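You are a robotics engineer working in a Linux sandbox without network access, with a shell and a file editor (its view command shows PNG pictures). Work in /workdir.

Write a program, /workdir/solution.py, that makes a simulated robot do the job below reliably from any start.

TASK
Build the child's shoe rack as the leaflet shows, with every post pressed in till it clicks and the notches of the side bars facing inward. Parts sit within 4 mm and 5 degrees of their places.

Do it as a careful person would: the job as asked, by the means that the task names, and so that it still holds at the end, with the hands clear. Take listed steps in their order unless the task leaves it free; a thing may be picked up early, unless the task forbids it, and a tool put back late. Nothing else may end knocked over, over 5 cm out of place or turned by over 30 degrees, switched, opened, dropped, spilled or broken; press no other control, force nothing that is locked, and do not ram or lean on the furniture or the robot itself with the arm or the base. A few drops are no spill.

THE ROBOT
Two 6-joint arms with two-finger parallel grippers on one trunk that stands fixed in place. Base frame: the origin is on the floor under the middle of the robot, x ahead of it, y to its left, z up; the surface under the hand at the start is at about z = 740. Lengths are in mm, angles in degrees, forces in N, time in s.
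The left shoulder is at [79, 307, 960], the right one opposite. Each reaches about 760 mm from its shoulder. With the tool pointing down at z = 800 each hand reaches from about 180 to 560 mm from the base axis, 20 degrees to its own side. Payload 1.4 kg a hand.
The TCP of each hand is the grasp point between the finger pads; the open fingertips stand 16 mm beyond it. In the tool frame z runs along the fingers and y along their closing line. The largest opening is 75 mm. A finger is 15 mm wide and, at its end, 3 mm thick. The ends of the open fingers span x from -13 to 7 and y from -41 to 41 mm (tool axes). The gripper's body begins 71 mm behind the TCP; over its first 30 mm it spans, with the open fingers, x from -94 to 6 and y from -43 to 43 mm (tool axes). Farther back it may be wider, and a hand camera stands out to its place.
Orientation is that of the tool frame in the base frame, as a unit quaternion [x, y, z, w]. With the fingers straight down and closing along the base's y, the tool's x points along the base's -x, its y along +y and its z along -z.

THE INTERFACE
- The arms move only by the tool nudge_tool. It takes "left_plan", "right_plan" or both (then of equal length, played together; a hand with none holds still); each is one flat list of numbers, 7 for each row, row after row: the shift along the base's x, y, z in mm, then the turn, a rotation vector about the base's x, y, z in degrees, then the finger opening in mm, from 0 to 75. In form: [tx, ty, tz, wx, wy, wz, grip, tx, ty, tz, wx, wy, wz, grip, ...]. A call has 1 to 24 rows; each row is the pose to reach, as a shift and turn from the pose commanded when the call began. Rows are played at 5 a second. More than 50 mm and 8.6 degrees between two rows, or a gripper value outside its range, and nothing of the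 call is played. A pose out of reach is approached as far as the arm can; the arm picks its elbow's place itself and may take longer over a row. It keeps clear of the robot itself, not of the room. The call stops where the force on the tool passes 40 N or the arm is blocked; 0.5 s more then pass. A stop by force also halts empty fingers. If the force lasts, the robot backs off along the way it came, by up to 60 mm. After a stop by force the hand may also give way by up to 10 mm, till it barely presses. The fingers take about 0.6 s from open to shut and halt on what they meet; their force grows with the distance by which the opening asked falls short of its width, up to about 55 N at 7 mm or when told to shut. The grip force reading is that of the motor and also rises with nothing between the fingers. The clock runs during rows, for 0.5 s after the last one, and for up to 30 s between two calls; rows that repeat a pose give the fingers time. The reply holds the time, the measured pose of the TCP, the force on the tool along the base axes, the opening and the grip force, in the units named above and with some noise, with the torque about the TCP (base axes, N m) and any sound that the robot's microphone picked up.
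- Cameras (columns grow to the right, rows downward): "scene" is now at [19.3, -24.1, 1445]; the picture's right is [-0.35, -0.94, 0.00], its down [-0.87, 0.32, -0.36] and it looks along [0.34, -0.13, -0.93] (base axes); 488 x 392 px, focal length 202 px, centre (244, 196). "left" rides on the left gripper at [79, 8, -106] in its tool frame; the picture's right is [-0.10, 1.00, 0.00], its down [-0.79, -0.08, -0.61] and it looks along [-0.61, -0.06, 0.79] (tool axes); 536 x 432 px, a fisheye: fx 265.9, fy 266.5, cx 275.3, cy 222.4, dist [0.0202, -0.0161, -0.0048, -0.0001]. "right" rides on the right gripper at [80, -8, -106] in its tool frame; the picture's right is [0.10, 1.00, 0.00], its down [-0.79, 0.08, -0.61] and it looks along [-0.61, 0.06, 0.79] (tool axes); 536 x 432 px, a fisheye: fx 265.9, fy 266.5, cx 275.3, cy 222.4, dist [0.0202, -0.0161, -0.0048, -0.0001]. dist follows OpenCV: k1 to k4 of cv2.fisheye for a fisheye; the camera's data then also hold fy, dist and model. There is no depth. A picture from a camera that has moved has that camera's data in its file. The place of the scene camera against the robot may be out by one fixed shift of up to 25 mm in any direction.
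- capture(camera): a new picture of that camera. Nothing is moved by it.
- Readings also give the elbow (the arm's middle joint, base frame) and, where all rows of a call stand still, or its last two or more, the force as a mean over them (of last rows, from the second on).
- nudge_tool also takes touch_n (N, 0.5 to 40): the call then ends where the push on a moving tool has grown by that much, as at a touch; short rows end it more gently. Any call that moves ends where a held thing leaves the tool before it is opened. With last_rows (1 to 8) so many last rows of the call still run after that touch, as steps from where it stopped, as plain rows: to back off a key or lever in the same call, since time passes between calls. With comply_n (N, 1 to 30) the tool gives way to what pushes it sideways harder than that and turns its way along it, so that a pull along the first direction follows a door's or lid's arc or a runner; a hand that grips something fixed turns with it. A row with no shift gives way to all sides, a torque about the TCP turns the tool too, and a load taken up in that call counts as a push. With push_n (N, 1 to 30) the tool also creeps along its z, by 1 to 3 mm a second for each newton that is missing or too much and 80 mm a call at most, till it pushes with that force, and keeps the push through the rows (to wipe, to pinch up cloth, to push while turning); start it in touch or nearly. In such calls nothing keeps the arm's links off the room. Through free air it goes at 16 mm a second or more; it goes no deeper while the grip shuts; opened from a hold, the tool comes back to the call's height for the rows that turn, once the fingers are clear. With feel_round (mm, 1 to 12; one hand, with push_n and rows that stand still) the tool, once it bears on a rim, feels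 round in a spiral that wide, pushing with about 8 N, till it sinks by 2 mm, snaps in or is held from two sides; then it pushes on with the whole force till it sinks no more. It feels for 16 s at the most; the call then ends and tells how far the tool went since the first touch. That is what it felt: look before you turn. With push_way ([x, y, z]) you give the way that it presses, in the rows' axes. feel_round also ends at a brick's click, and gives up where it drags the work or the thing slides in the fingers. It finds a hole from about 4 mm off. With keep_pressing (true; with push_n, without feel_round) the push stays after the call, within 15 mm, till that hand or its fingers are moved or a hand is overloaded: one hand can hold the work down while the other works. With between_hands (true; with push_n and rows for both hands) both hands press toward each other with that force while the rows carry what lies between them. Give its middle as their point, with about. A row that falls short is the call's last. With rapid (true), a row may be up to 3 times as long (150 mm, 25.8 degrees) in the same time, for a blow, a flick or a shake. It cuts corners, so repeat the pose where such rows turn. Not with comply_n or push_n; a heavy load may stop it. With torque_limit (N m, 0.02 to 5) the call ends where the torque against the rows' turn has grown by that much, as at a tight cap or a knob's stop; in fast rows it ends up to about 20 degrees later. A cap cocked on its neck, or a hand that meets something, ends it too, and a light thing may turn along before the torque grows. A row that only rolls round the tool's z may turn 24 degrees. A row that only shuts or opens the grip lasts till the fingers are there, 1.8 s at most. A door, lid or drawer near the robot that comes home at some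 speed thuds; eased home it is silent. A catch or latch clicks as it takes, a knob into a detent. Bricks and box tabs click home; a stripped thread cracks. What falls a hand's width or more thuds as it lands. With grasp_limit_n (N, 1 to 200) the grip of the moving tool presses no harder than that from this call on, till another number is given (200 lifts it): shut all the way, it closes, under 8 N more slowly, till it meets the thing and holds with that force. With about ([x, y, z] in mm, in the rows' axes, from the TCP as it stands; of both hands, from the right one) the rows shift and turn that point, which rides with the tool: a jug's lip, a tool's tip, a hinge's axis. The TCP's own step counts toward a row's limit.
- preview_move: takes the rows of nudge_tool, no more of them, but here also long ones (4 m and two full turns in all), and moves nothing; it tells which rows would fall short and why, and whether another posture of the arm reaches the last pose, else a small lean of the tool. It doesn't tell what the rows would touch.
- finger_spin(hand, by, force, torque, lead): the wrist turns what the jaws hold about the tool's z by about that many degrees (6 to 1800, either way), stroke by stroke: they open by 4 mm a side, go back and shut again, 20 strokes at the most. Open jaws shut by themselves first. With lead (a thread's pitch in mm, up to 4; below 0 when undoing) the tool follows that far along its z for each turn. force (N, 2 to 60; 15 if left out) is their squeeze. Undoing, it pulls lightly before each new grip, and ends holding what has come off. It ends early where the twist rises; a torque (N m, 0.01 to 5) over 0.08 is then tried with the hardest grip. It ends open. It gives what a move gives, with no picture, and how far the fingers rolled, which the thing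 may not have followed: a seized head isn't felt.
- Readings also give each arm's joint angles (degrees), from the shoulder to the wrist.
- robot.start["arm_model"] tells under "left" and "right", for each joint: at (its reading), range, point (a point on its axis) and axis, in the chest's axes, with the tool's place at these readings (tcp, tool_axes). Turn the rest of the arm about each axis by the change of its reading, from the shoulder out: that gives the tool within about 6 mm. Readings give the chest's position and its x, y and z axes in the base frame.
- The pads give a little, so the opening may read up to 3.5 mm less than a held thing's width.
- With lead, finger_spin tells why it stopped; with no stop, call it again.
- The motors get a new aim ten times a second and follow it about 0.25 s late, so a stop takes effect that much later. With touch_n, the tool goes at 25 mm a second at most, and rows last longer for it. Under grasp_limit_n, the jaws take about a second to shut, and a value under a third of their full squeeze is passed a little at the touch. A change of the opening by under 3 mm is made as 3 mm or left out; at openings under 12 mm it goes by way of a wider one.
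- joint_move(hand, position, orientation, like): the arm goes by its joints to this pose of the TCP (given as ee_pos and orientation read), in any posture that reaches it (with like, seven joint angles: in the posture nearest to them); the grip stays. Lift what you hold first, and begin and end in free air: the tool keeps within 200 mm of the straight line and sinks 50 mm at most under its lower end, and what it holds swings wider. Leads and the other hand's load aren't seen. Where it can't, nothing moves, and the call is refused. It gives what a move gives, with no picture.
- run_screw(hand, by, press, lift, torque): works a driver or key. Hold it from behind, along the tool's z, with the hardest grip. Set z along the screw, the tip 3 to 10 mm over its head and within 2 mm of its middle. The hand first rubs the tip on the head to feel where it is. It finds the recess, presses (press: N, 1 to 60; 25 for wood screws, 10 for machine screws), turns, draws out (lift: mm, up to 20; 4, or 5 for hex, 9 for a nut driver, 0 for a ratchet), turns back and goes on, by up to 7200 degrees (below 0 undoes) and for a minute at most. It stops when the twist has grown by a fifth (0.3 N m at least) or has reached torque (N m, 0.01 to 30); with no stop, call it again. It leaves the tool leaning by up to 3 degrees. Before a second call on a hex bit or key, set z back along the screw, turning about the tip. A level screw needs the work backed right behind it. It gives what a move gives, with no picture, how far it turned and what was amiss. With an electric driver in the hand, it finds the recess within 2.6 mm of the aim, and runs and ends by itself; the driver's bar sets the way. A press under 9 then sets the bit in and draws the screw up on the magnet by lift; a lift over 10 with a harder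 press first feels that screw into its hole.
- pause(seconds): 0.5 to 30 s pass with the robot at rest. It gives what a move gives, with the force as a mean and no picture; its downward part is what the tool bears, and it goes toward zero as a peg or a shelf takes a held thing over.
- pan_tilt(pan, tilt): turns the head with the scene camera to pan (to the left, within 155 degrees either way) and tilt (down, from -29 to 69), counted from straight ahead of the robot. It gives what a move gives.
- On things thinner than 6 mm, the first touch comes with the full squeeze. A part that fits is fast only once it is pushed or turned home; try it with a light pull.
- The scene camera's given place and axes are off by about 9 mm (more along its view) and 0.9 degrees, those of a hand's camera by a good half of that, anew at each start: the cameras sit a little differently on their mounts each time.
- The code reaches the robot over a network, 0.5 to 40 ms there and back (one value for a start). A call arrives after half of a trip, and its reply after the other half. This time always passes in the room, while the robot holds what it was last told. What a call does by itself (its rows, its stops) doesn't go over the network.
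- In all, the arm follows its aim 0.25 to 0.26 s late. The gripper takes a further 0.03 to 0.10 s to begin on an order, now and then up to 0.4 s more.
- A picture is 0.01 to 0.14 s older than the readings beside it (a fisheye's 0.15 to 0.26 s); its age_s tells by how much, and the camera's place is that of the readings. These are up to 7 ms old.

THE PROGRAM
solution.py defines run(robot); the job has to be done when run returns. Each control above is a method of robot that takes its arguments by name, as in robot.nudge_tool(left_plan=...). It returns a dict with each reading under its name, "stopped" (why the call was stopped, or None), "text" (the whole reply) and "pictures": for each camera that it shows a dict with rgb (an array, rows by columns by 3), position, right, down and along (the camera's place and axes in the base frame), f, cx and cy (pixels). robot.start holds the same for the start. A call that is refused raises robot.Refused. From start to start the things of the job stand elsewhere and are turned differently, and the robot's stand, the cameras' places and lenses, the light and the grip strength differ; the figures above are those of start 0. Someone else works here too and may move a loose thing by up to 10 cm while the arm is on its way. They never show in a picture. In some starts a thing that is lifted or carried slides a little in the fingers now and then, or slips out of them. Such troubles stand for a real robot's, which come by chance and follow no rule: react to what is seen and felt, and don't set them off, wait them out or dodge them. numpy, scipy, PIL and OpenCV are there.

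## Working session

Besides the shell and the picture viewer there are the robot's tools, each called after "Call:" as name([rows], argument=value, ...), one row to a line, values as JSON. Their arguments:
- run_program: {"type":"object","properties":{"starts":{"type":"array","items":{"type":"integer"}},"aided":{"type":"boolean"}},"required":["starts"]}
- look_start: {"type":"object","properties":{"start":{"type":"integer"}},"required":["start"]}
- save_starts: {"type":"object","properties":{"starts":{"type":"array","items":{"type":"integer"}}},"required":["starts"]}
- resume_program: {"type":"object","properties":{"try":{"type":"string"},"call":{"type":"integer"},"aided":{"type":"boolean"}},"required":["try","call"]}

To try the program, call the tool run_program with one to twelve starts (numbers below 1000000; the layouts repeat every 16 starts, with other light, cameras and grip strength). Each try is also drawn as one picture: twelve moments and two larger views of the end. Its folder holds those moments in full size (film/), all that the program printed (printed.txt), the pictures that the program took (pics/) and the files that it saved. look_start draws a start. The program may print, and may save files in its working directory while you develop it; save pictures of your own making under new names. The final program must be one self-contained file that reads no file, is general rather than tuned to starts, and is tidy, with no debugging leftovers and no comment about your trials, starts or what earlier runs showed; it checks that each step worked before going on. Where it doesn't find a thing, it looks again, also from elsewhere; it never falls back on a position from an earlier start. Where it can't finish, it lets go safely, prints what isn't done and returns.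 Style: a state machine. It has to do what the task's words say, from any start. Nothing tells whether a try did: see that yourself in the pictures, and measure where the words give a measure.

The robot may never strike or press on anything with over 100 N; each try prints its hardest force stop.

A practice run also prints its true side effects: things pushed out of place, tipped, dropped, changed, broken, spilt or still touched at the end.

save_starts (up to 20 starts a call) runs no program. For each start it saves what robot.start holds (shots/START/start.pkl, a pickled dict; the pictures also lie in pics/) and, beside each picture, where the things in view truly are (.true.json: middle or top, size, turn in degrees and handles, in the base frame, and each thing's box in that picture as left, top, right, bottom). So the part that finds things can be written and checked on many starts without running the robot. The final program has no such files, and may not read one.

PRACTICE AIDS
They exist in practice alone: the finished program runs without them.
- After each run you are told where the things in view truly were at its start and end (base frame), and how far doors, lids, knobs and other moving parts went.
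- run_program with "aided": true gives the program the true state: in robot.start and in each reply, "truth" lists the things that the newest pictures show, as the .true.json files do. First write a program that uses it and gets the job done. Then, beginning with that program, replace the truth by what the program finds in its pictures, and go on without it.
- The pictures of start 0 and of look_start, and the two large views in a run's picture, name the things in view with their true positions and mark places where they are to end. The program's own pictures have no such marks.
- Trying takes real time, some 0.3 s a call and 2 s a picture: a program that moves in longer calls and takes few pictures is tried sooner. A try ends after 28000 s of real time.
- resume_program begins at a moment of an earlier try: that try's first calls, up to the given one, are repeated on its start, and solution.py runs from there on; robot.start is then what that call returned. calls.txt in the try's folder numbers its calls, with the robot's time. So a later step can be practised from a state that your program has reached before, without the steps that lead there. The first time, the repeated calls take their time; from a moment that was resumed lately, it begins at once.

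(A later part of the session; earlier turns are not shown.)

```bash
cd /workdir/dev; cat > t60.py <<'E'
from common import *
import re
np.set_printoptions(precision=1)
def true_shelf(truth, job):
    s=next((x for x in truth if x['name']=='bottom shelf'),None)
    return s and at(s['centre'][0],s['centre'][1],740)@turn('z',s['yaw']+(180 if abs((s['yaw']-heading(job.belief.shelf.pose[:3,0])+180)%360-180)>90 else 0))
for run in sys.argv[1:]:
    f=folder(run); print('==',run); S=None
    names=sorted(glob.glob(f+'/snaps/look*.pkl')+glob.glob(f+'/snaps/state*.pkl'),key=lambda x:(int(re.findall(r'\d{3}',os.path.basename(x))[0]),os.path.getmtime(x)))
    for a,nx in zip(names,names[1:]):
        base=os.path.basename(a); n=int(re.findall(r'\d{3}',base)[0])
        if base.startswith('state'):
            if 'fit' in base:
                j=load_obj(a)
                if j.move.part.kind is RAIL: print(base,j.seat.name,j.move.hand,'grasp',np.round(inv(j.move.part.pose)[:3,3]))
            continue
        j=load_obj(nx); b=j.belief; p=j.move and j.move.part
        if not p or p.kind is not RAIL or p.pose is None: continue
        truth=pickle.load(open(f'{f}/snaps/truth{n:03d}.pkl','rb')); S0=true_shelf(truth,j); S=S if S0 is None else S0
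        j0=load_obj(a)
        if not (p.hand or p.built): continue
        b0=j0.belief; p0=j0.move.part
        def rel(T,S): 
            X=inv(S)@T; ax=X[:3,2]*np.sign(X[0,2]); return np.r_[X[:3,3]-j.seat.pose[:3,3],160*ax[1:]]
        # belief after the look at the arm's posture of the look
        after=(b.kin[p.hand].forward(b0.q[p.hand]+b.joint_error(p.hand,b0.q[p.hand],b0.lean[p.hand]))@p.pose) if p.hand else p.pose
        c=[x for x in truth if x['name']=='rack rail']
        if not c or p0.pose is None: continue
        t=min(c,key=lambda x:norm(np.array(x['centre'])-b0.where(p0)[:3,3]))
        r=t['tilt']*DEG; ext=np.diff(t['foot_top_z'])[0]; 
        best=min(np.arange(0,30,.05),key=lambda d:abs(320*np.sin(d*DEG)+12*np.cos(d*DEG)*(abs(np.cos(r))+abs(np.sin(r)))-ext))
        Tt=at(*t['centre'])@turn('z',t['yaw'])@turn('y',90)
        Sb=at(*S[:3,3])@pose(b.shelf.pose[:3,:3],0)
        tr=rel(Tt,Sb); tr[4]=160*np.sin(best*DEG)
        print(f'  {n} {picture(f,n)[0][0]} {"held" if p.hand else "lies"} before',rel(b0.where(p0),b0.shelf.pose),'after',rel(after,b.shelf.pose),'TRUE',tr)
E
python t60.py 21.0 21.5
```

```text
== 21.0
  254 r held before [-443.6   80.1 -113.8  160.     0.7] after [-443.3   77.3  -57.9  160.    -0.3] TRUE [-443.4   79.5 -115.3  160.     0.3]
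state258_fit.pkl lower far rail right grasp [-7.  0. -4.]
  264 r held before [ 5.9 40.7 53.5  0.   7.7] after [ 5.2 42.  52.6  0.5  7.1] TRUE [ 5.4 42.9 51.   0.4  8. ]
  268 l held before [ 5.2 42.5 51.9  0.7  7. ] after [ 7.7 42.4 49.7  0.2  5.4] TRUE [ 5.4 43.9 50.  -0.   7.4]
  272 l held before [ 7.6 42.7 49.   0.3  5.2] after [ 7.1 42.5 49.  -0.4  5.1] TRUE [ 5.4 43.9 49.   0.   7.4]
  276 l held before [ 7.  42.8 48.3 -0.4  5. ] after [ 6.8 43.  49.  -0.5  3.5] TRUE [ 5.3 43.9 49.   0.2  7. ]
  279 l held before [ 5.1 -1.2 35.6 -0.2  8.8] after [ 5.1 -1.4 36.1  0.7 12.4] TRUE [ 3.6 -1.1 36.1  0.3 12.3]
  287 l lies before [ 0.  0.  0. -0.  0.] after [-0.  -1.5  1.9  0.2 -0.2] TRUE [-1.4  0.9  0.1  0.5  0.1]
  289 r lies before [-0.  -1.5  1.9  0.2 -0.2] after [-2.5 -0.3  2.5  0.3 -0.1] TRUE [-1.4  0.9  0.1  0.4  0.1]
  293 l lies before [-2.5 -0.3  2.5  0.3 -0.1] after [-0.4 -0.2  2.3  0.2  0.1] TRUE [-1.4  0.9  0.1  0.3  0.1]
  297 r lies before [-0.4 -0.2  2.3  0.2  0.1] after [ 0.  0.  0. -0.  0.] TRUE [-1.4  0.9  0.1  0.3  0.1]
  301 r held before [-401.7   38.5 -113.9  160.     0.7] after [-402.3   36.5  -57.3  160.    -1. ] TRUE [-399.4   38.3 -115.1  160.     0.1]
state305_fit.pkl lower middle rail right grasp [-4. -0. -4.]
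  311 r held before [ 5.9 41.3 54.2  0.8  7.4] after [ 3.7 42.4 53.   1.3  6.3] TRUE [ 5.  43.6 50.8  0.8  7.1]
  315 l held before [ 3.4 42.6 52.2  1.2  6.2] after [ 8.1 42.5 49.1  0.8 13.4] TRUE [ 5.1 43.6 49.8  0.5  6.7]
  318 l held before [ 7.8  0.3 36.8 -0.1  8.7] after [11.4  0.  39.5  0.2  8. ] TRUE [ 5.5  1.5 39.   0.4  2.7]
  326 l lies before [ 0.  0.  0. -0.  0.] after [-0.  -0.6  0.5 -1.   0.9] TRUE [-1.6  1.5  0.   0.3  0.1]
  328 r lies before [-0.  -0.6  0.5 -1.   0.9] after [-2.3  0.2  1.1 -0.   1.5] TRUE [-1.6  1.5  0.   0.2  0.1]
  332 l lies before [-2.3  0.2  1.1 -0.   1.5] after [-1.  -0.   1.9  0.   0.9] TRUE [-1.6  1.5  0.  -0.   0.1]
  336 r lies before [-1.  -0.   1.9  0.   0.9] after [ 0.  0.  0. -0.  0.] TRUE [-1.6  1.5  0.   0.2  0.1]
  340 r held before [-276.3   -4.7 -114.   160.     0.7] after [-276.5   -5.7  -60.8  160.     0.5] TRUE [-277.4   -5.  -115.3  160.     0.1]
state344_fit.pkl lower near rail right grasp [-7. -0. -5.]
  349 r held before [ 6.5 39.8 54.2  0.7  8.3] after [ 4.2 39.7 53.1  0.6  7.3] TRUE [ 2.6 41.2 49.7  0.7  7.5]
  353 l held before [ 3.9 39.8 52.6  0.5  7.2] after [ 6.3 39.8 50.2  0.4  6.4] TRUE [ 2.9 42.2 49.7  0.3  7.5]
  356 l held before [ 7.2  0.9 36.8  0.1  9. ] after [ 7.5  0.8 36.7  0.2 13.3] TRUE [ 4.2  2.1 36.8  0.2 10.2]
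  363 l lies before [ 0. -0.  0. -0.  0.] after [ 0.1 -0.2  0.1 -0.3  0.2] TRUE [-1.9  0.1 -0.1 -0.   0.1]
  365 r lies before [ 0.1 -0.2  0.1 -0.3  0.2] after [ 1.5 -1.5 -1.1 -0.1  0.2] TRUE [-1.9  0.1 -0.1  0.1  0.1]
  369 l lies before [ 1.5 -1.5 -1.1 -0.1  0.2] after [ 0. -0.  0. -0.  0.] TRUE [-1.9  0.1 -0.1  0.2  0.1]
  592 r held before [-237.    77.1 -236.4  160.     1. ] after [-236.5   77.3 -180.9  160.     0.3] TRUE [-236.4   75.5 -237.5  160.     0.1]
state597_fit.pkl upper far rail right grasp [-4. -0. -5.]
  604 r held before [ 6.  38.9 56.5  0.3  7.7] after [ 7.7 39.1 55.5  1.1  7.8] TRUE [ 8.8 41.5 53.   3.3  9.2]
  608 l held before [ 7.8 39.4 55.4  1.5  7.9] after [10.2 39.1 54.3  0.4  6.7] TRUE [ 8.8 41.6 53.   3.5  9.2]
  612 l held before [10.3 39.2 54.2  0.5  6.8] after [10.8 39.1 52.9  2.   9.4] TRUE [ 8.7 42.5 53.   3.2  9.2]
  616 l held before [11.  39.4 52.7  2.2  9.3] after [10.8 39.9 52.5  2.1  9.1] TRUE [ 9.7 42.5 53.   3.2  9.2]
  620 l held before [ 5.6 -1.5 35.4  0.3  8.9] after [ 5.5 -1.7 36.2 -0.1  8.1] TRUE [ 4.1  0.5 37.1  0.4  8.7]
  628 l lies before [-0.  0.  0. -0.  0.] after [-0.  -1.6  1.1  3.4 -2.4] TRUE [-1.1  2.5  0.1 -0.3  0. ]
  630 r lies before [-0.  -1.6  1.1  3.4 -2.4] after [ 0.7 -1.4  1.1 -0.2 -4.5] TRUE [-1.   2.4  0.1  0.3  0. ]
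  633 l lies before [ 0.7 -1.4  1.1 -0.2 -4.5] after [ 0.6 -1.4  1.3 -0.3 -5.7] TRUE [-1.   2.4  0.1  0.3  0. ]
  637 r lies before [ 0.6 -1.4  1.3 -0.3 -5.7] after [-0.  0.  0. -0. -0.] TRUE [-1.1  2.4  0.1  0.1  0. ]
  641 r held before [-317.4   38.4 -236.1  160.     0.9] after [-317.1   38.3 -183.6  159.9    2.4] TRUE [-316.4   36.5 -237.4  160.     0.1]
state646_fit.pkl upper middle rail right grasp [-5. -0. -7.]
  650 r held before [ 6.9 38.2 55.4  0.9  8.1] after [ 6.8 38.8 55.3  0.8  8.1] TRUE [ 8.4 42.  52.8 -0.1  8.4]
  654 l held before [ 6.7 38.8 55.1  0.7  8.3] after [ 9.8 38.5 53.   0.8  8.5] TRUE [ 8.4 42.  52.8  0.1  8.4]
  657 l held before [ 6.6 -0.2 34.9  0.2  8.7] after [ 7.  -0.2 33.1  1.3 12.6] TRUE [ 5.6  3.  35.   0.2  8.4]
  665 l lies before [-0. -0.  0. -0. -0.] after [ 0.1 -1.3  2.2 -3.6  6.2] TRUE [-2.5  1.   0.   0.8  0.1]
  676 r held before [ 2.1 -2.   2.2  0.7  8.3] after [ 0.3 13.5 57.4  1.   8.3] TRUE [-2.5  1.   0.   0.6  0.1]
state681_fit.pkl upper middle rail right grasp [-2.  1. -6.]
  683 r held before [ 6.  40.2 55.7 -0.2  9.2] after [ 5.1 40.3 55.5 -0.3  9.2] TRUE [ 2.3 43.2 52.8 -2.5  1.3]
  686 l held before [ 5.1 40.3 55.4 -0.3  9.3] after [ 3.4 39.9 52.4 -2.3  1.4] TRUE [ 2.2 43.2 52.8 -2.4  1.3]
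  689 l held before [ 4.9  0.3 35.1  0.3  7.5] after [ 5.1  0.3 35.3  0.3  7.4] TRUE [ 4.6  3.  36.   0.4  7.3]
  697 l lies before [ 0.  0.  0. -0.  0.] after [-0.   0.1 -0.3 -0.2  0.3] TRUE [-2.5  1.   0.   0.6  0.1]
  699 r lies before [-0.   0.1 -0.3 -0.2  0.3] after [-0.  0.  0. -0.  0.] TRUE [-2.5  1.   0.   0.6  0.1]
  704 r held before [-356.    -1.5 -236.   160.     1.1] after [-358.    -2.4 -180.4  160.     1.1] TRUE [-353.5   -4.6 -237.2  160.     0.1]
state709_fit.pkl upper near rail right grasp [-4.  0. -5.]
  715 r held before [ 7.3 40.5 54.4  0.7  8.2] after [ 7.5 40.6 53.6  0.8  8. ] TRUE [11.1 43.6 51.6  0.4  8.7]
  719 l held before [ 7.6 40.6 53.4  0.6  7.9] after [ 6.9 39.8 44.1 -1.9 -3.6] TRUE [10.8 43.6 50.6  0.7  8.1]
  723 l held before [ 6.9 40.  43.8 -1.9 -3.6] after [-1.3 40.2 43.4 -1.7 -3.8] TRUE [10.8 43.6 50.6  0.7  8.1]
  726 l held before [-1.  40.5 43.2 -1.7 -3.9] after [-1.6 40.6 43.5 -3.4 -6.9] TRUE [10.9 43.6 50.6  0.7  8.1]
  729 l held before [ 6.  -0.2 38.   0.1  8.2] after [ 5.1 -0.3 36.  -2.1  2.1] TRUE [17.3  3.5 46.8  6.3 23. ]
  738 l lies before [ 0. -0.  0. -0.  0.] after [-0.  0.  0. -0.  0.] TRUE [ -2.4 -39.4   0.    1.    0.1]
  740 r lies before [-0.  0.  0. -0.  0.] after [-0.  0.  0. -0.  0.] TRUE [ -2.4 -39.4   0.    0.7   0.1]
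  744 l lies before [-0.  0.  0. -0.  0.] after [-0.  0.  0. -0.  0.] TRUE [ -2.4 -39.4   0.    0.8   0.1]
  748 r lies before [-0.  0.  0. -0.  0.] after [ 0.  0.  6. -0.  0.] TRUE [ -2.4 -39.4   0.    0.8   0.1]
  750 l lies before [ 0.  0.  6. -0.  0.] after [ 7.2  7.6 -0.7 -0.4 -0.7] TRUE [ -2.4 -39.4   0.    0.8   0.1]
  752 r lies before [ 7.2  7.6 -0.7 -0.4 -0.7] after [ 7.3  7.7 -0.7 -0.4 -0.7] TRUE [ -2.4 -39.4   0.    0.8   0.1]
  756 l lies before [ 7.3  7.7 -0.7 -0.4 -0.7] after [ 7.3  7.6 -0.7 -0.4 -0.7] TRUE [ -2.4 -39.4   0.    0.9   0.1]
== 21.5
  283 r held before [-259.4  -43.4 -116.  -153.4    0.2] after [-257.5  -45.5  -60.6 -153.1    1.9] TRUE [-256.8  -46.5 -116.6 -153.     0.3]
state288_fit.pkl lower far rail right grasp [-6.  0. -4.]
  294 r held before [ 6.5 38.2 54.5 -0.4  8.1] after [ 5.2 37.5 53.3 -1.4  7. ] TRUE [ 5.3 38.7 52.   2.   7.1]
  298 l held before [ 5.2 37.6 52.6 -1.4  6.9] after [ 6.7 37.4 50.2 -1.   8.1] TRUE [ 6.3 39.  52.   2.1  7.1]
  301 l held before [ 6.6  0.9 36.4 -0.1  8.4] after [ 7.5  0.9 38.  -0.4  7.2] TRUE [ 6.2  1.3 38.2  2.2  7.7]
  308 l lies before [ 0.  0.  0. -0. -0.] after [-0.  -1.7  2.2  1.3 -1.7] TRUE [-1.9  0.8  0.1  2.2  0.1]
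  310 r lies before [-0.  -1.7  2.2  1.3 -1.7] after [-0.8 -0.4  2.7  0.  -2. ] TRUE [-2.   0.8  0.1  2.   0.1]
  314 l lies before [-0.8 -0.4  2.7  0.  -2. ] after [-0.9  0.   1.4 -0.  -1.4] TRUE [-2.   0.8  0.1  1.9  0.1]
  318 r lies before [-0.9  0.   1.4 -0.  -1.4] after [ 0.  0.  0. -0. -0.] TRUE [-1.9  0.8  0.1  2.   0.1]
  322 r held before [-376.9 -116.5 -116.9 -153.5   -0.2] after [-379.4 -120.1  -61.5 -153.5    0.8] TRUE [-372.3 -120.  -116.7 -153.2    0.3]
state326_fit.pkl lower middle rail right grasp [-5. -0. -6.]
  331 r held before [ 8.4 40.9 54.7  1.2  7.7] after [ 6.2 41.2 53.5  1.4  6.2] TRUE [ 5.8 42.2 52.9  4.7  6.3]
  335 l held before [ 6.  41.1 52.8  1.2  6.1] after [ 7.8 41.1 52.3  1.2  6.3] TRUE [ 4.8 41.9 51.9  4.7  6.3]
  338 l held before [ 5.2 -0.5 36.5  0.   9.3] after [ 5.7 -0.6 37.4 -0.   9.2] TRUE [ 3.6  0.8 37.   1.9  9.3]
  345 l lies before [-0.  0.  0. -0. -0.] after [-0.  -0.8  1.   0.4 -0.4] TRUE [-2.3 -0.1 -0.   2.1  0.3]
  347 r lies before [-0.  -0.8  1.   0.4 -0.4] after [ 0.6 -1.3  0.7 -0.1 -0.7] TRUE [-2.3 -0.1 -0.   2.1  0.3]
  351 l lies before [ 0.6 -1.3  0.7 -0.1 -0.7] after [-0.  0. -0. -0. -0.] TRUE [-2.3 -0.1 -0.   2.   0.3]
  355 r held before [-415.1 -167.8 -116.9 -153.6   -0.1] after [-417.7 -168.5  -61.4 -153.8    0.4] TRUE [-409.6 -171.8 -116.7 -153.2    0.3]
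state360_fit.pkl lower near rail right grasp [-6.  0. -3.]
  366 r held before [ 5.8 39.9 54.6  0.9  8. ] after [ 2.6 40.1 53.2  0.9  6.4] TRUE [ 2.2 41.4 51.7  4.9  6.7]
  370 l held before [ 2.5 40.6 52.4  1.2  6.1] after [ 2.  40.8 36.5  1.3  3.6] TRUE [ 1.3 41.1 50.7  4.8  6.7]
  374 l held before [ 1.7 40.9 36.1  1.3  3.4] after [ 1.5 40.8 30.4  1.1  1.9] TRUE [ 1.  42.  50.7  4.8  6.1]
  378 l held before [ 0.9 41.  29.9  1.1  1.6] after [ 1.4 41.  29.9  1.   1.9] TRUE [ 1.  42.1 49.7  4.8  5.7]
  381 l held before [ 8.3 -0.3 37.2  0.4  8.5] after [ 9.5 -0.4 35.3  1.  13.4] TRUE [ 8.2  0.5 57.9  4.8 13.1]
  389 l lies before [-0. -0.  0. -0. -0.] after [-1.8 -1.8  2.8 -0.3  0.5] TRUE [-5.  -0.6  6.8  2.1  7.1]
  398 r held before [-1.1 -6.3  2.4  0.7 -0.1] after [-3.9 -5.3 58.5  1.  -0.3] TRUE [-4.9 -0.6  6.8  2.3  7.1]
state402_fit.pkl lower near rail right grasp [-5.  0. -2.]
  406 r held before [ 6.3 36.2 56.2 -1.2  8.7] after [ 5.1 36.3 55.3 -1.3  7.9] TRUE [-0.8 37.4 59.7  2.1  1.3]
  410 l held before [ 4.8 36.8 54.3 -1.3  7.6] after [ 4.2 36.9 48.4 -1.1  2. ] TRUE [-0.9 37.4 58.7  2.3  0.7]
  414 l held before [ 3.8 37.5 47.7 -0.8  1.5] after [ 3.8 37.7 49.9 -0.1  5.8] TRUE [-1.1 38.4 57.7  2.1  0.7]
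  418 l held before [ 3.6 38.  49.4  0.   5.5] after [ 4.1 38.  49.2  0.9  5.5] TRUE [-1.1 38.4 57.7  2.2  0.3]
  422 l held before [ 4.  38.3 48.7  1.   5.2] after [ 1.6 37.7 49.   1.8  5.8] TRUE [-1.6 39.3 56.7  2.5  0.3]
state423_fit.pkl lower near rail right grasp [-9. -0.  1.]
  425 r held before [ 7.6 39.5 54.3 -0.9  7.6] after [ 7.  39.8 54.3 -1.4  7.5] TRUE [ 3.4 40.7 62.7 -0.8  1.7]
  429 l held before [ 6.4 40.4 53.4 -1.5  7. ] after [ 6.5 40.4 58.3 -1.4  3.5] TRUE [ 3.4 40.8 61.7 -0.7  1.3]
  432 l held before [ 7.5 -0.4 36.6 -0.2  8.4] after [ 8.  -0.6 36.8 -0.1  8.7] TRUE [ 5.1  0.5 40.9  2.1  6.3]
  439 l lies before [-0. -0.  0. -0. -0.] after [-0.  -1.9  2.4  0.4 -0.5] TRUE [-2.9 -1.  -0.2  2.7  0.1]
  441 r lies before [-0.  -1.9  2.4  0.4 -0.5] after [ 0.6 -2.8  2.   1.7  0.4] TRUE [-2.8 -1.  -0.2  2.3  0.1]
  445 l lies before [ 0.6 -2.8  2.   1.7  0.4] after [-0. -0.  0. -0. -0.] TRUE [-2.8 -1.  -0.2  2.4  0.1]
```

```bash
cd /workdir/dev; python t60.py 21.2 21.3 | cut -c1-200
```

```text
== 21.2
  230 r held before [-231.    99.6 -114.9  159.2    1.1] after [-229.5   96.8  -59.4  159.1    0.8] TRUE [-232.6   96.5 -115.9  159.5    0.3]
state234_fit.pkl lower far rail right grasp [-6.  0. -5.]
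  240 r held before [ 5.8 37.8 51.1 -1.3  7.6] after [ 5.6 37.5 53.4 -1.1  7.8] TRUE [ 5.  38.5 53.   3.8  8.4]
  244 l held before [ 5.8 37.6 53.2 -1.1  8. ] after [10.1 36.9 44.3 -1.3  7.7] TRUE [ 6.1 38.5 52.   3.5  8.9]
  247 l held before [10.2 37.2 44.5 -1.2  7.7] after [10.3 37.2 44.4 -1.3  7.5] TRUE [ 6.1 39.5 53.   3.7  8.9]
  251 l held before [10.3 37.7 44.7 -1.1  7.5] after [10.7 38.9 50.2  0.1  9.4] TRUE [ 6.1 39.5 53.   3.8  8.4]
  254 l held before [ 6.2 -0.6 32.   0.7  8.5] after [ 3.5 -0.7 34.   0.3  8.7] TRUE [ 2.3 -0.3 35.1  3.8  8. ]
  262 l lies before [ 0.  0.  0. -0.  0.] after [ 0.   0.  -0.  -0.1  0.1] TRUE [-0.8  0.8  0.1  3.6  0.1]
  264 r lies before [ 0.   0.  -0.  -0.1  0.1] after [ 0.  0. -0. -0.  0.] TRUE [-0.7  0.8  0.1  3.7  0.1]
  269 r held before [-392.2   75.7 -114.9  159.3    0.6] after [-388.8   76.4  -59.2  159.4    0.4] TRUE [-392.2   68.3 -115.7  159.5    0.3]
state274_fit.pkl lower middle rail right grasp [-6.  0. -5.]
  280 r held before [ 8.2 41.5 53.8 -0.2  8.3] after [ 8.3 41.3 54.   0.4  7.8] TRUE [ 8.2 42.1 51.9  3.7  7.3]
  284 l held before [ 7.9 41.2 53.3  0.   7.6] after [14.1 41.4 57.7 -0.4  6.2] TRUE [ 8.2 42.1 51.9  3.7  6.8]
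  288 l held before [14.1 41.5 57.2 -0.4  5.9] after [12.2 41.1 54.3  0.8  6.8] TRUE [ 8.1 42.1 50.9  4.   7.3]
  292 l held before [ 4.2 -0.7 37.1 -0.5  8.5] after [ 2.5 -0.6 37.2 -0.3  9. ] TRUE [ 0.2 -0.6 35.   1.4  8.9]
  300 l lies before [ 0.  0. -0. -0.  0.] after [-0.  -2.   3.4  0.  -0.1] TRUE [-1.8  0.4  0.   4.6  0.1]
  302 r lies before [-0.  -2.   3.4  0.  -0.1] after [ 0.3 -2.2  3.3 -0.3 -0.2] TRUE [-1.8  0.4  0.   4.4  0.1]
  306 l lies before [ 0.3 -2.2  3.3 -0.3 -0.2] after [-0.1 -2.1  3.1 -0.3 -0.1] TRUE [-1.8  0.4  0.   4.2  0.1]
  310 r lies before [-0.1 -2.1  3.1 -0.3 -0.1] after [ 0.  0. -0. -0.  0.] TRUE [-1.8  0.4  0.   4.1  0.1]
  314 r held before [-269.7   23.7 -114.9  159.3    0.7] after [-270.3   24.5  -60.2  159.4    0.7] TRUE [-270.7   17.6 -115.8  159.5    0.1]
state318_fit.pkl lower near rail right grasp [-6.  0. -5.]
  323 r held before [ 7.8 40.1 55.6  0.2  8.1] after [ 5.6 39.2 54.9  0.4  7.4] TRUE [ 5.7 39.7 53.8  4.3  7. ]
  327 l held before [ 5.3 39.2 54.3  0.1  7.2] after [14.1 38.1 46.7  1.5 19.2] TRUE [ 5.7 39.7 52.8  4.3  7. ]
  331 l held before [13.6 38.  46.1  1.4 18.9] after [12.3 37.7 44.7  1.  19.2] TRUE [ 4.7 39.8 51.8  4.3  6.6]
  335 l held before [12.  37.7 44.2  0.8 19.2] after [12.1 37.6 42.9  0.9 20.5] TRUE [ 4.7 39.8 51.8  4.2  6.6]
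  338 l held before [ 6.4  0.4 36.3  0.   8.9] after [ 9.1  1.  37.2  0.2  6.7] TRUE [ 1.1  2.9 46.9  1.4  5. ]
  346 l lies before [-0. -0. -0. -0.  0.] after [ 0.   4.3 -3.6  0.1 -0.1] TRUE [ -1.8 -40.1   0.    4.2   0.1]
  348 r lies before [ 0.   4.3 -3.6  0.1 -0.1] after [ 1.   5.4 -2.9  3.3  1.4] TRUE [-23.2  -2.2 -47.1   1.3  63.2]
  352 l lies before [ 1.   5.4 -2.9  3.3  1.4] after [ 1.1  5.6 -3.4  3.2  2.4] TRUE [-23.2  -2.2 -47.1   1.2  63.2]
  395 r held before [-309.    27.2 -114.8  159.3    0.5] after [-308.1   24.8  -59.9  159.3   -0.2] TRUE [-310.7   19.9 -115.7  159.5    0.1]
state400_fit.pkl lower near rail right grasp [-6.  0. -5.]
  405 r held before [ 6.4 39.3 57.2  0.6  8.8] after [ 6.  37.9 56.1  0.5  8.4] TRUE [ 5.7 39.8 54.8  4.2  7.4]
  411 l held before [ 4.9 37.7 54.5 -0.1  7.9] after [ 4.6 37.5 50.3  1.2 12.6] TRUE [ 4.6 38.9 53.8  4.4  7. ]
  415 l held before [ 4.  37.2 50.1  1.1 12.4] after [ 3.8 37.2 50.6  2.  11.6] TRUE [ 3.5 38.9 52.8  4.5  6.4]
  419 l held before [ 3.  37.1 49.5  1.8 11. ] after [ 8.1 36.5 49.7  1.  10.5] TRUE [ 3.5 38.9 51.8  4.5  6.4]
  422 l held before [ 6.5 -0.9 34.  -0.2  8.5] after [ 6.9 -1.2 36.  -0.4  8.8] TRUE [ 2.9  0.9 37.9  1.7  4.9]
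  430 l lies before [-0. -0. -0. -0. -0.] after [ 0.  0. -0. -0. -0.] TRUE [-21.1   3.7 -47.1  10.1  62.8]
  432 r lies before [ 0.  0. -0. -0. -0.] after [ 0.   5.2 -0.8 -0.1 -0. ] TRUE [-21.1   3.6 -47.1  10.1  62.8]
  436 l lies before [ 0.   5.2 -0.8 -0.1 -0. ] after [ 0.1  5.9 -3.9  0.1 -0. ] TRUE [-21.1   3.7 -47.1  10.   62.8]
  440 r lies before [ 0.1  5.9 -3.9  0.1 -0. ] after [ 0.  0.  6. -0. -0.] TRUE [-21.1   3.7 -47.1  10.   62.8]
  442 l lies before [ 0.  0.  6. -0. -0.] after [ 0.1 20.  -3.6 -0.  -0. ] TRUE [ -1.9 -40.    0.    4.4   0.1]
  444 r lies before [ 0.1 20.  -3.6 -0.  -0. ] after [ -0.3  16.5 -11.5  -0.    0.1] TRUE [-21.1   3.7 -47.1  10.   62.8]
  448 l lies before [ -0.3  16.5 -11.5  -0.    0.1] after [ -0.3  16.5 -11.5  -0.1   0.1] TRUE [-21.1   3.7 -47.1  10.   62.8]
  459 r held before [-430.4   39.6 -114.7  159.3    0.5] after [-429.9   37.3  -59.8  159.2    1.4] TRUE [-430.2   30.  -115.7  159.5    0.1]
state463_fit.pkl lower near rail right grasp [-5. -0. -4.]
  470 r held before [ 5.3 40.5 55.9  1.2  7.9] after [ 4.7 39.3 55.6  2.7  6.2] TRUE [ 3.4 39.1 52.7  7.5  5. ]
  474 l held before [ 4.1 38.9 55.   2.5  5.8] after [ 3.7 40.2 57.3  6.6  6.6] TRUE [ 3.2 39.1 51.7  5.2  5. ]
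  478 l held before [ 3.  40.  56.4  6.5  6.3] after [ 4.1 39.3 56.5  5.5  5.6] TRUE [ 2.2 39.1 50.7  5.1  4.5]
  483 l held before [  4.2  36.6 101.2   4.6   3.6] after [  5.4  38.  101.4   4.8   3.6] TRUE [ 3.1 38.2 96.7  5.3  3.1]
state484_fit.pkl lower near rail right grasp [-4.  2. -6.]
  487 r held before [ 6.9 39.4 54.2 -0.7  8.6] after [ 4.6 38.1 53.5 -1.2  8.3] TRUE [ 3.4 41.  49.7  2.2  5. ]
  491 l held before [ 3.8 37.9 52.4 -1.4  8. ] after [ 7.1 37.9 49.8 -2.2  4.6] TRUE [ 2.6 41.  48.7  1.8  4.5]
  495 l held before [ 6.6 37.9 48.9 -2.2  4.2] after [ 6.4 38.4 49.2 -2.3  2.1] TRUE [ 1.6 41.1 47.8  1.7  4. ]
  499 l held before [ 5.3 -1.4 36.  -0.8  7.9] after [ 5.5 -1.3 33.8 -0.4  9.7] TRUE [ 1.9  1.  35.9  1.7  9.9]
  508 l lies before [-0. -0. -0. -0. -0.] after [-0.  0.  0. -0. -0.] TRUE [-9.9  4.4  6.9 -1.3  7.7]
  510 r lies before [-0.  0.  0. -0. -0.] after [-2.1 -5.3  1.2  1.1 -0.3] TRUE [-10.    4.4   6.9  -1.1   7.7]
  514 l lies before [-2.1 -5.3  1.2  1.1 -0.3] after [-5.4 -5.2 -1.4  1.2  0.3] TRUE [-9.9  4.4  6.9 -1.1  7.7]
  526 r held before [-351.6   30.7 -114.5  159.3    0.5] after [-351.2   32.3  -61.5  159.4    1.8] TRUE [-348.6   22.2 -115.5  159.5    0.1]
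state532_fit.pkl lower near rail right grasp [-6. -0. -5.]
  535 r held before [ 9.4 40.4 54.3  0.3  9.4] after [11.4 38.1 51.3 -0.3  9. ] TRUE [ 8.  40.8 52.7  4.   7.7]
  541 l held before [10.3 37.8 49.6 -0.7  8.6] after [12.5 38.8 55.7 -0.5  8.3] TRUE [ 6.8 40.9 50.7  4.3  7.3]
  544 l held before [ 7.1 -0.8 36.7 -0.3  8.2] after [ 6.6 -0.4 39.4  2.7 18.6] TRUE [ 1.9 -0.  32.9  4.4  7.3]
  553 l held before [ 2.7 -7.5 69.1  0.5  6.9] after [ 3.8 -7.4 70.7  0.6  8.9] TRUE [-1.3 -6.8 62.9  1.6  6.6]
state554_fit.pkl lower near rail right grasp [ 0.  1. -9.]
  556 r held before [ 5.9 40.6 56.   0.4  8.6] after [ 7.2 38.4 53.6  0.9  8.2] TRUE [-0.5 41.1 46.8  1.9  7.3]
  560 l held before [ 7.  38.1 52.7  0.8  8.1] after [ 5.4 38.7 53.   1.1  8.3] TRUE [-0.7 40.1 46.8  2.   7.3]
  564 l held before [ 4.6 38.5 52.1  0.7  7.9] after [ 4.3 38.6 52.2  0.7  7.9] TRUE [-1.7 40.1 45.8 -0.7  7.8]
  568 l held before [ 3.9 38.5 51.7  0.5  7.6] after [ 3.8 38.6 51.7  0.5  7.7] TRUE [-2.7 40.2 44.8 -0.7  7.8]
  574 l held before [ 3.2 38.3 50.8  0.3  7.3] after [ 3.9 39.2 50.9  1.3  7.1] TRUE [-3.1 40.1 43.8  0.4  8.4]
  578 l held before [ 3.2 39.1 50.2  1.2  6.7] after [ 5.2 38.6 46.9 -3.8 -8.3] TRUE [-3.5 40.1 43.8 -0.8  8.8]
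state579_fit.pkl lower near rail right grasp [ -2.   1. -11.]
  582 r held before [ 5.8 40.6 53.2 -0.2  8.1] after [ 6.3 39.6 53.8 -0.2  7.9] TRUE [-2.4 42.1 48.8  4.7  7.3]
  588 l held before [ 5.3 39.1 52.4 -0.9  7.4] after [-1.2 40.6 41.5 -0.6  9.6] TRUE [-3.5 42.2 47.8  1.9  6.7]
== 21.3
  307 r held before [-270.1  -31.6 -115.1 -157.4   -0.9] after [-269.2  -32.1  -60.4 -157.4   -0.7] TRUE [-265.6  -38.4 -116.1 -156.7    0.3]
state311_fit.pkl lower far rail right grasp [-6. -0. -2.]
  316 r held before [ 7.6 42.5 54.9  0.5  7.2] after [ 8.9 43.6 55.9  0.7  7.1] TRUE [ 9.6 43.4 53.   3.9  7.1]
  320 l held before [ 8.8 43.8 56.1  1.   7.1] after [ 9.7 43.4 51.8  1.1  8.8] TRUE [ 9.6 43.3 54.   3.6  7.7]
  324 l held before [ 9.6 43.6 51.9  1.3  8.7] after [ 9.6 43.7 52.2  1.   8.1] TRUE [ 9.4 44.3 54.   3.6  7.1]
  329 l held before [ 5.  -1.1 34.3  0.3  7.9] after [ 4.4 -1.1 35.3 -0.3  6.3] TRUE [ 4.2 -1.6 37.   3.6  6.7]
  337 l lies before [-0.  0.  0.  0. -0.] after [-0.  -1.5  1.7  2.6 -3. ] TRUE [-1.1 -0.6 -0.   3.3  0.1]
  339 r lies before [-0.  -1.5  1.7  2.6 -3. ] after [ 1.5 -0.8  2.4 -1.5 -5. ] TRUE [-1.1 -0.6 -0.   3.4  0.1]
  342 l lies before [ 1.5 -0.8  2.4 -1.5 -5. ] after [ 1.5 -0.8  2.5 -1.5 -6.1] TRUE [-1.1 -0.6 -0.   3.4  0.1]
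  355 r held before [-232.8  -24.6 -115.  -157.5   -0.9] after [-232.1  -25.8  -60.2 -157.6   -0.8] TRUE [-227.7  -29.5 -116.  -156.9    0.1]
state359_fit.pkl lower far rail right grasp [-6. -0. -5.]
  362 r held before [ 7.8 42.  51.9  0.9  7.3] after [ 8.6 42.5 52.3  1.2  7.1] TRUE [ 8.9 42.2 50.   6.1  8.4]
  366 l held before [ 8.6 42.4 52.6  1.2  7.5] after [ 9.  42.9 58.1 -0.9 -1.1] TRUE [ 8.9 42.2 50.   6.1  8.4]
  370 l held before [ 8.5 42.8 58.2 -1.  -1.1] after [ 8.8 42.9 60.  -2.  -6.3] TRUE [ 7.9 42.  50.   6.3  8.4]
  374 l held before [ 4.4  0.6 37.9 -0.4  7.9] after [ 4.4  0.8 33.8 -0.2  8.2] TRUE [ 5.1 -0.3 28.   6.3 16.7]
  382 l held before [ 2.6 -1.7 63.5  1.3  4.6] after [ 3.1 -2.8 60.8 -0.2  0.7] TRUE [ 3.7 -3.7 59.   3.5  0.7]
state383_fit.pkl lower far rail right grasp [-2.  1. -6.]
  388 r held before [ 7.3 37.9 51.3  0.4  9.1] after [ 7.2 37.8 52.2  0.1  9.3] TRUE [ 6.7 37.7 47.   3.5  6.3]
  392 l held before [ 7.1 38.4 51.2  0.2  9. ] after [  8.9  39.   59.7  -5.9 -15.2] TRUE [ 6.5 38.7 46.   3.5  6.3]
  396 l held before [ 5.3 -0.1 37.2 -0.6  8.7] after [ 5.3  0.3 31.2 -2.   2.6] TRUE [ 5.3 -1.3 23.   3.5 11.3]
  408 l held before [ 7.3 -3.7 67.4  2.3  8.9] after [ 7.3 -3.7 67.4  2.4  8.9] TRUE [ 9.2 -5.6 62.   3.6  2.1]
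state409_fit.pkl lower far rail right grasp [ 2.  2. -7.]
  414 r held before [ 6.7 38.  54.2  0.2  8.6] after [ 5.6 37.5 54.9 -0.   8.8] TRUE [ 6.3 39.7 47.   3.5  0.7]
  418 l held before [ 5.6 37.8 55.   0.1  8.9] after [ 8.2 38.  41.1  0.2  3.7] TRUE [ 6.3 39.7 47.   3.6  0.3]
  422 l held before [ 8.5 38.3 41.1  0.3  3.7] after [ 8.  38.3 45.4  0.1  0.6] TRUE [ 6.3 39.7 47.   3.6  0.3]
  426 l held before [ 6.3 -0.3 35.4 -0.4  8.4] after [ 5.8  0.3 37.2 -1.1  8.2] TRUE [ 5.9  0.9 37.   3.6  8.1]
  434 l held before [-0.4  0.4 57.4  0.4  5.8] after [-0.6  1.5 57.3  0.9  5.8] TRUE [-0.1  0.7 59.   4.   1.3]
state435_fit.pkl lower far rail right grasp [-6.  1. -8.]
  438 r held before [ 6.3 39.7 54.7 -0.1  8.4] after [ 5.7 38.3 54.8 -0.5  8.3] TRUE [ 4.2 40.3 55.   3.5  3.8]
  442 l held before [ 5.2 39.1 55.3 -0.6  8.3] after [ 6.1 39.4 52.7 -0.5  3.2] TRUE [ 5.2 40.4 55.   3.5  3.8]
  445 l held before [ 6.3  0.9 36.   0.5  8.5] after [ 6.3  1.  37.   0.5  8.6] TRUE [ 6.   0.7 39.   3.5  8.7]
  453 l held before [-1.6  2.4 55.4  0.3  3.2] after [-0.8  1.8 55.4  0.5  3.2] TRUE [-1.4  2.3 58.   3.7  0.3]
state454_fit.pkl lower far rail right grasp [-7.  1. -9.]
  457 r held before [ 6.9 40.4 52.6  0.1  7.7] after [ 5.4 40.3 52.3 -0.2  7.6] TRUE [ 4.1 41.1 54.   3.4  3.8]
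  461 l held before [ 5.5 40.8 52.5 -0.4  7.5] after [ 5.5 40.8 52.6 -0.4  7.5] TRUE [ 4.8 42.3 54.   3.4  3.8]
  465 l held before [ 5.5 41.3 52.5 -0.3  7.4] after [ 6.3 41.4 57.3 -0.  -6.4] TRUE [ 4.8 42.2 54.   3.4  3.8]
  468 l held before [ 4.9 -0.1 35.  -0.7  7.4] after [ 4.2  0.2 34.1 -0.5  8.1] TRUE [ 3.9  0.3 30.9  3.4 17.1]
  477 l held before [ 1.  -1.2 64.   0.4  6.3] after [ 0.5 -2.4 63.5  0.2  4.8] TRUE [ 1.5 -1.3 63.   4.1  7.3]
state478_fit.pkl lower far rail right grasp [-2.  1. -9.]
  481 r held before [ 6.1 41.  55.5  0.7  8.6] after [ 6.1 41.2 56.2  0.4  8.6] TRUE [ 6.  41.5 52.   6.8 10.2]
  485 l held before [ 6.1 42.2 55.3  0.6  8.3] after [ 7.4 42.1 50.8 -0.   5.4] TRUE [ 5.8 42.4 51.   6.6 10.2]
  488 l held before [ 7.1  1.2 37.1 -0.1  8.5] after [ 6.6  1.3 36.3  0.8 11.6] TRUE [ 5.9  1.6 37.9  6.6 13.2]
  496 l lies before [-0.  0.  0.  0. -0.] after [ 6.1 -0.4  2.7  2.2 -0.9] TRUE [4.1 5.4 6.9 9.5 7.7]
  506 r held before [-347.4  -45.1 -115.2 -157.4   -1.1] after [-350.2  -47.2  -59.8 -157.4   -1.1] TRUE [-346.3  -53.2 -115.6 -156.9    0.1]
state510_fit.pkl lower far rail right grasp [-10.   0. -49.]
  515 r held before [ 9.1 40.2 54.9  0.6  8.2] after [ 9.1 40.7 55.1  1.   8.1] TRUE [10.3 41.2 53.   6.4  8.4]
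  519 l held before [ 8.4 40.5 54.5  0.8  7.9] after [10.5 40.5 50.4  1.1  8.4] TRUE [ 9.3 41.  52.   6.4  7.8]
  522 l held before [ 8.1 -0.5 35.8  0.9  9.5] after [ 8.  -0.3 36.4  1.1 10.6] TRUE [ 8.3 -0.  37.9  6.4  9.3]
  531 l held before [-1.  -1.  60.3 -2.4  3.1] after [-0.4 -2.6 60.3 -2.3  3.2] TRUE [ 0.2 -0.6 64.9  3.7  6.3]
state532_fit.pkl lower far rail right grasp [-14.  -1. -50.]
  534 r held before [ 4.7 38.3 53.7 -1.1  8.5] after [ 3.8 38.9 53.3 -1.6  8.1] TRUE [ 3.3 39.8 56.   3.4 10.2]
  538 l held before [ 3.7 39.3 52.5 -1.5  7.8] after [ 3.9 39.8 53.3 -1.   8.9] TRUE [ 3.3 40.8 55.   3.4 10.2]
  542 l held before [ 4.  40.2 52.4 -1.1  8.7] after [ 3.3 40.9 53.1 -0.4  8.8] TRUE [ 3.3 40.8 54.   3.4  9.8]
  545 l held before [ 6.   0.9 34.6 -0.1  8.6] after [ 6.5  1.1 35.3 -0.   9.4] TRUE [ 7.1  0.8 36.9  3.3  9.8]
  553 l held before [-2.8 -0.6 62.2  0.7  3.6] after [-2.6 -2.1 63.7  1.1  3.6] TRUE [-1.6 -1.  65.9  6.5  5.7]
state554_fit.pkl lower far rail right grasp [-12.  -1. -50.]
  556 r held before [ 6.2 40.5 52.2 -0.6  8.4] after [ 5.9 41.8 52.  -0.7  8.3] TRUE [ 5.  42.1 52.   3.4  9.3]
  560 l held before [ 5.6 42.4 51.2 -0.6  7.7] after [ 5.8 42.2 51.5 -1.1  6.7] TRUE [ 5.  42.2 51.   3.4  9.3]
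  563 l held before [ 6.1 -0.7 38.1  0.1  8.3] after [ 6.1 -0.6 38.4  0.7 10.4] TRUE [ 6.3 -0.2 39.   6.2 10.9]
  571 l held before [ 1.   3.3 63.1  1.2  1.9] after [ 0.8  4.1 63.8  3.1  2.9] TRUE [ 2.5  4.1 65.   6.8  5.7]
state572_fit.pkl lower far rail right grasp [-11.  -1. -49.]
  574 r held before [ 7.8 42.5 53.9  1.   7.6] after [ 7.8 43.  54.1  0.5  7.5] TRUE [ 7.9 42.9 54.   3.5  9.8]
  578 l held before [ 7.7 43.6 53.1  0.7  7.2] after [ 7.8 43.7 53.   0.8  7.2] TRUE [ 7.9 42.8 52.   3.5  8.8]
  582 l held before [ 7.7 43.9 52.5  0.8  7. ] after [ 8.3 44.  52.   1.4  9.2] TRUE [ 7.8 43.8 52.   3.3  8.8]
```

```bash
cd /workdir; sed -n 625,725p runs/021_start5/trace.txt | sed -e 's/ known 21.*|/ |/' | cut -c1-220
```

```text
#622 choose: upper near right post 
#622 pick: right top bar ('right', 4.2, array([298.2, 263.7, 760.9]), array([ 0.4,  0.6, -0.7]))
      #624 t=916 left 24 rows [ 299.7  473.2 1023.6] F [-2.  -3.  -2.8] w 74.6 
      #626 t=922 right 24 rows [288.8 277.5 840.4] F [0.6 1.5 1.2] w 36.4 
      #627 t=923 right 4 rows [289.1 278.2 831.8] F [1.3 0.4 2.4] w 36.4 
    look #628 right 0.2s | shelf [-7.5 -1.7 -0.1]; top bar [-5.1 -1.3  0.3]
      #630 t=927 right 8 rows [290.4 278.9 777.2] F [-0.1  0.1  1.9] w 36.4 
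      #631 t=928 right 2 rows [290.4 279.  777. ] F [-1.1 -2.   4.1] w 17.5 
      #632 t=930 right 7 rows [291.2 275.9 825.6] F [-0.2 -1.2 -2.3] w 17.5 
#632 carry: right top bar 
#632 fit: right top bar ('right', 0.2, array([ 258.2, -226.5,  989.4]), array([ 0.7, -0.2, -0.7]))
      #634 t=936 right 24 rows [ 264.3 -220.3 1050.1] F [1.3 1.7 1.5] w 17.5 
      #635 t=937 right 3 rows [ 266.4 -220.5 1045.5] F [1.4 1.4 1.8] w 17.3 
    look #636 right 0.3s | shelf [-7.  -1.  -0.1]; top bar [-4.7 -2.1 -6.3]
       misfit [ -2.5   2.6 -34.4  -3.2   1.3 -42.3] unsure 0.91
      #639 t=943 left 22 rows [ 356.4  -97.1 1170.4] F [-3.5  3.3 -5.4] w 74.6 
    look #640 left 0.2s | shelf [-6.5 -1.3 -0.1]; top bar [-4.2 -3.1 -6.8]
       misfit [ -1.8   4.1 -34.6  -2.8   1.5 -41.2] unsure 0.89
      #642 t=947 right 8 rows [ 263.2 -217.5 1030.4] F [1.2 1.8 1.9] w 17.3 
       hovered [ -0.2   0.4 -23.9  -0.3   0.1 -24.3]
    look #643 left 0.2s | shelf [-6.5 -1.3 -0.1]; top bar [-4.8 -2.8 -7.4]
       misfit [  0.4   0.7 -23.5   0.3   0.3 -23. ] unsure 1.07
       hovered [  0.4   0.7 -23.5   0.3   0.3 -23. ]
      #645 t=950 right 7 rows [ 266.5 -216.6 1012.8] F [-0.9  2.3  3.4] w 17.3 
    look #646 left 0.2s | shelf [-4.3 -1.2 -0.1]; top bar [-6.7 -4.  -8.2]
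       misfit [ 1.4 -0.1 -5.9  1.2 -0.8 -3.1] unsure 1.47
#647 secure: right top bar 
     press 10
      #648 t=953 right 6 rows [ 263.9 -215.1 1006.1] F [0.5 0.4 8.2] w 17.3 
      #649 t=954 right 4 rows [ 265.5 -219.  1010.3] F [-1.7  1.4 -1.9] w 17.3 
      #650 t=955 right 2 rows [ 265.2 -218.5 1010.4] F [-0.8 -0.1 -1.6] w 46.4 
      #652 t=957 right 6 rows [ 267.  -218.7 1067.3] F [-0.5 -2.3 -3.4] w 46.4 
    look #653 left 0.3s | shelf [-7.7 -0.9 -0.1]; top bar [-10.2  -0.2  -4.4]
       seat misfit [ 1.8 -1.1  6.2  1.9 -0.5  3.3] unsure z 1.11
    look #655 right 0.3s | shelf [-7.3 -1.  -0.1]; top bar [-10.1  -0.2  -4.4]
       seat misfit [ 1.8 -1.2  6.2  2.  -0.6  3.3] unsure z 1.10
  TROUBLE the top bar has not sunk into its place
#656 recover: right top bar 
#656 choose: right top bar 
#656 review: right top bar 
      #658 t=966 right 24 rows [ 228.6  -64.1 1006. ] F [ 0.  -0.5  1. ] w 75.0 
      #659 t=967 right 4 rows [226.4 -55.2 988.5] F [ 0.9 -0.2  1. ] w 75.0 
    look #660 right 0.5s | shelf [-8.   0.1 -0.1]; top bar [-10.6  -2.6  -4. ]
#661 choose: right top bar 
#661 pick: left top bar ('left', 1.3, array([330.1, 372.6, 762.6]), array([ 0.4,  0.3, -0.9]))
      #663 t=974 left 24 rows [336.5 372.9 819.7] F [-0.3  0.1  2.8] w 37.7 
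    look #664 left 0.2s | shelf [-8.   0.1 -0.1]; top bar [-5.  -0.1  0.5]
      #667 t=978 left 9 rows [332.4 374.6 765.1] F [0.4 0.7 3.3] w 37.7 
      #668 t=979 left 2 rows [332.4 374.5 765. ] F [-0.8 -0.1  3.1] w 17.5 
      #670 t=980 left 6 rows [331.9 373.6 820.6] F [-0.2  1.  -3.1] w 17.5 
#670 carry: left top bar 
#670 fit: left top bar ('left', 0.1, array([349.6,  73.1, 992.2]), array([ 0.5, -0.1, -0.9]))
      #672 t=986 right 24 rows [ 330.2 -444.8 1043. ] F [1.3 0.4 1.5] w 75.0 
      #673 t=987 right 5 rows [ 309.1 -476.5 1023.4] F [-0.3  0.8  0.2] w 75.0 
      #675 t=992 left 20 rows [ 351.8   69.9 1041.4] F [ 3.5 -2.9  2.1] w 17.5 
    look #676 left 0.4s | shelf [-8.3 -0.9 -0.1]; top bar [-2.6 -1.  -4.2]
       misfit [ -0.5  -0.6 -42.3   0.2   0.8 -35.4] unsure 0.89
      #679 t=999 right 22 rows [ 307.8  -37.6 1121.9] F [2.4 0.6 3.8] w 75.0 
    look #680 right 0.2s | shelf [-7.8 -1.3 -0.1]; top bar [-2.5 -0.6 -2.3]
       misfit [ -0.1  -0.7 -43.3   0.2  -0.4 -38.3] unsure 0.72
      #682 t=1002 left 8 rows [ 351.6   71.2 1023.2] F [ 3.3 -3.   1.9] w 17.5 
      #683 t=1004 left 8 rows [ 352.    68.5 1023.8] F [ 3.7 -2.5  1.8] w 17.5 
       hovered [ -0.7   0.7 -23.4  -0.8   0.2 -23.7]
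    look #684 right 0.3s | shelf [-7.6 -1.4 -0.1]; top bar [-2.4 -0.5 -2.3]
       misfit [ -0.8   0.6 -22.8  -1.   -0.1 -24.9] unsure 0.92
      #686 t=1008 left 8 rows [ 350.7   69.2 1023.9] F [ 3.5 -3.   1.8] w 17.5 
       hovered [  0.5  -0.3 -23.8   0.4  -0.6 -24. ]
      #687 t=1010 left 7 rows [ 352.7   66.4 1010.1] F [ 1.3 -1.7  4. ] w 17.5 
    look #688 right 0.3s | shelf [-7.3 -1.1 -0.1]; top bar [-2.7 -0.3 -1.3]
       misfit [ -1.5   2.   -8.9  -1.3   2.7 -12.8] unsure 1.24
  TROUBLE the top bar doesn't go in
#689 recover: left top bar 
      #690 t=1013 left 5 rows [ 352.    67.9 1051.8] F [-3.   3.2 -3.4] w 17.5 
#690 choose: left top bar 
#690 review: left top bar 
      #692 t=1018 right 21 rows [ 238.  -360.9  892.5] F [ 2.1 -1.1  0.7] w 75.0 
    look #693 right 0.4s | shelf [-10.8  -2.7  -0. ]; top bar [-1.6  0.3 -1.3]
       misfit [ -3.3  -1.  -52.4  -3.2  -0.7 -55.4] unsure 2.15
#694 choose: left top bar 
#694 carry: left top bar 
#694 fit: left top bar ('left', 1.1, array([345.8,  70. , 995.3]), array([ 0.5, -0.2, -0.9]))
      #695 t=1022 left 8 rows [ 349.1   67.6 1046.6] F [ 2.6 -2.1  3.2] w 17.5 
    look #696 left 0.4s | shelf [-8.3 -1.1 -0. ]; top bar [-2.4 -0.7 -4. ]
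       misfit [  1.5   1.6 -46.1   1.6   1.9 -42. ] unsure 0.83
      #699 t=1029 right 23 rows [ 334.   -35.6 1127.4] F [-3.1 -1.6 -4.8] w 75.0 
    look #700 right 0.3s | shelf [-8.2 -1.3 -0. ]; top bar [-1.8 -0.3 -2.4]
       misfit [  2.    1.5 -46.9   1.9   1.2 -44.6] unsure 0.59
      #702 t=1032 left 8 rows [ 350.1   68.9 1024.5] F [ 2.6 -1.9  1.3] w 17.5 
       hovered [  0.3  -0.2 -24.2   0.2  -0.5 -24. ]
    look #703 right 0.3s | shelf [-8.2 -1.3 -0. ]; top bar [-2.2  0.2 -1.8]
       misfit [  0.5  -0.1 -24.1   0.3  -0.4 -24.8] unsure 0.76
       hovered [  0.5  -0.1 -24.1   0.3  -0.4 -24.8]
      #705 t=1036 left 7 rows [ 348.4   67.  1019.3] F [ 1.  -1.6  9.5] w 17.5 
    look #706 right 0.3s | shelf [-8.3 -1.2 -0. ]; top bar [-2.5 -0.3 -2. ]
       misfit [  0.    2.2 -13.    0.9   4.5 -19.4] unsure 1.08
  TROUBLE the top bar doesn't go in
#707 recover: left top bar 
      #708 t=1039 left 5 rows [ 349.6   66.6 1059.3] F [-2.3  3.1 -3.6] w 17.5 
#708 choose: left top bar 
#708 review: left top bar 
      #710 t=1042 right 15 rows [ 136.1 -128.8  990.7] F [3.1 0.8 1.8] w 75.0 
```

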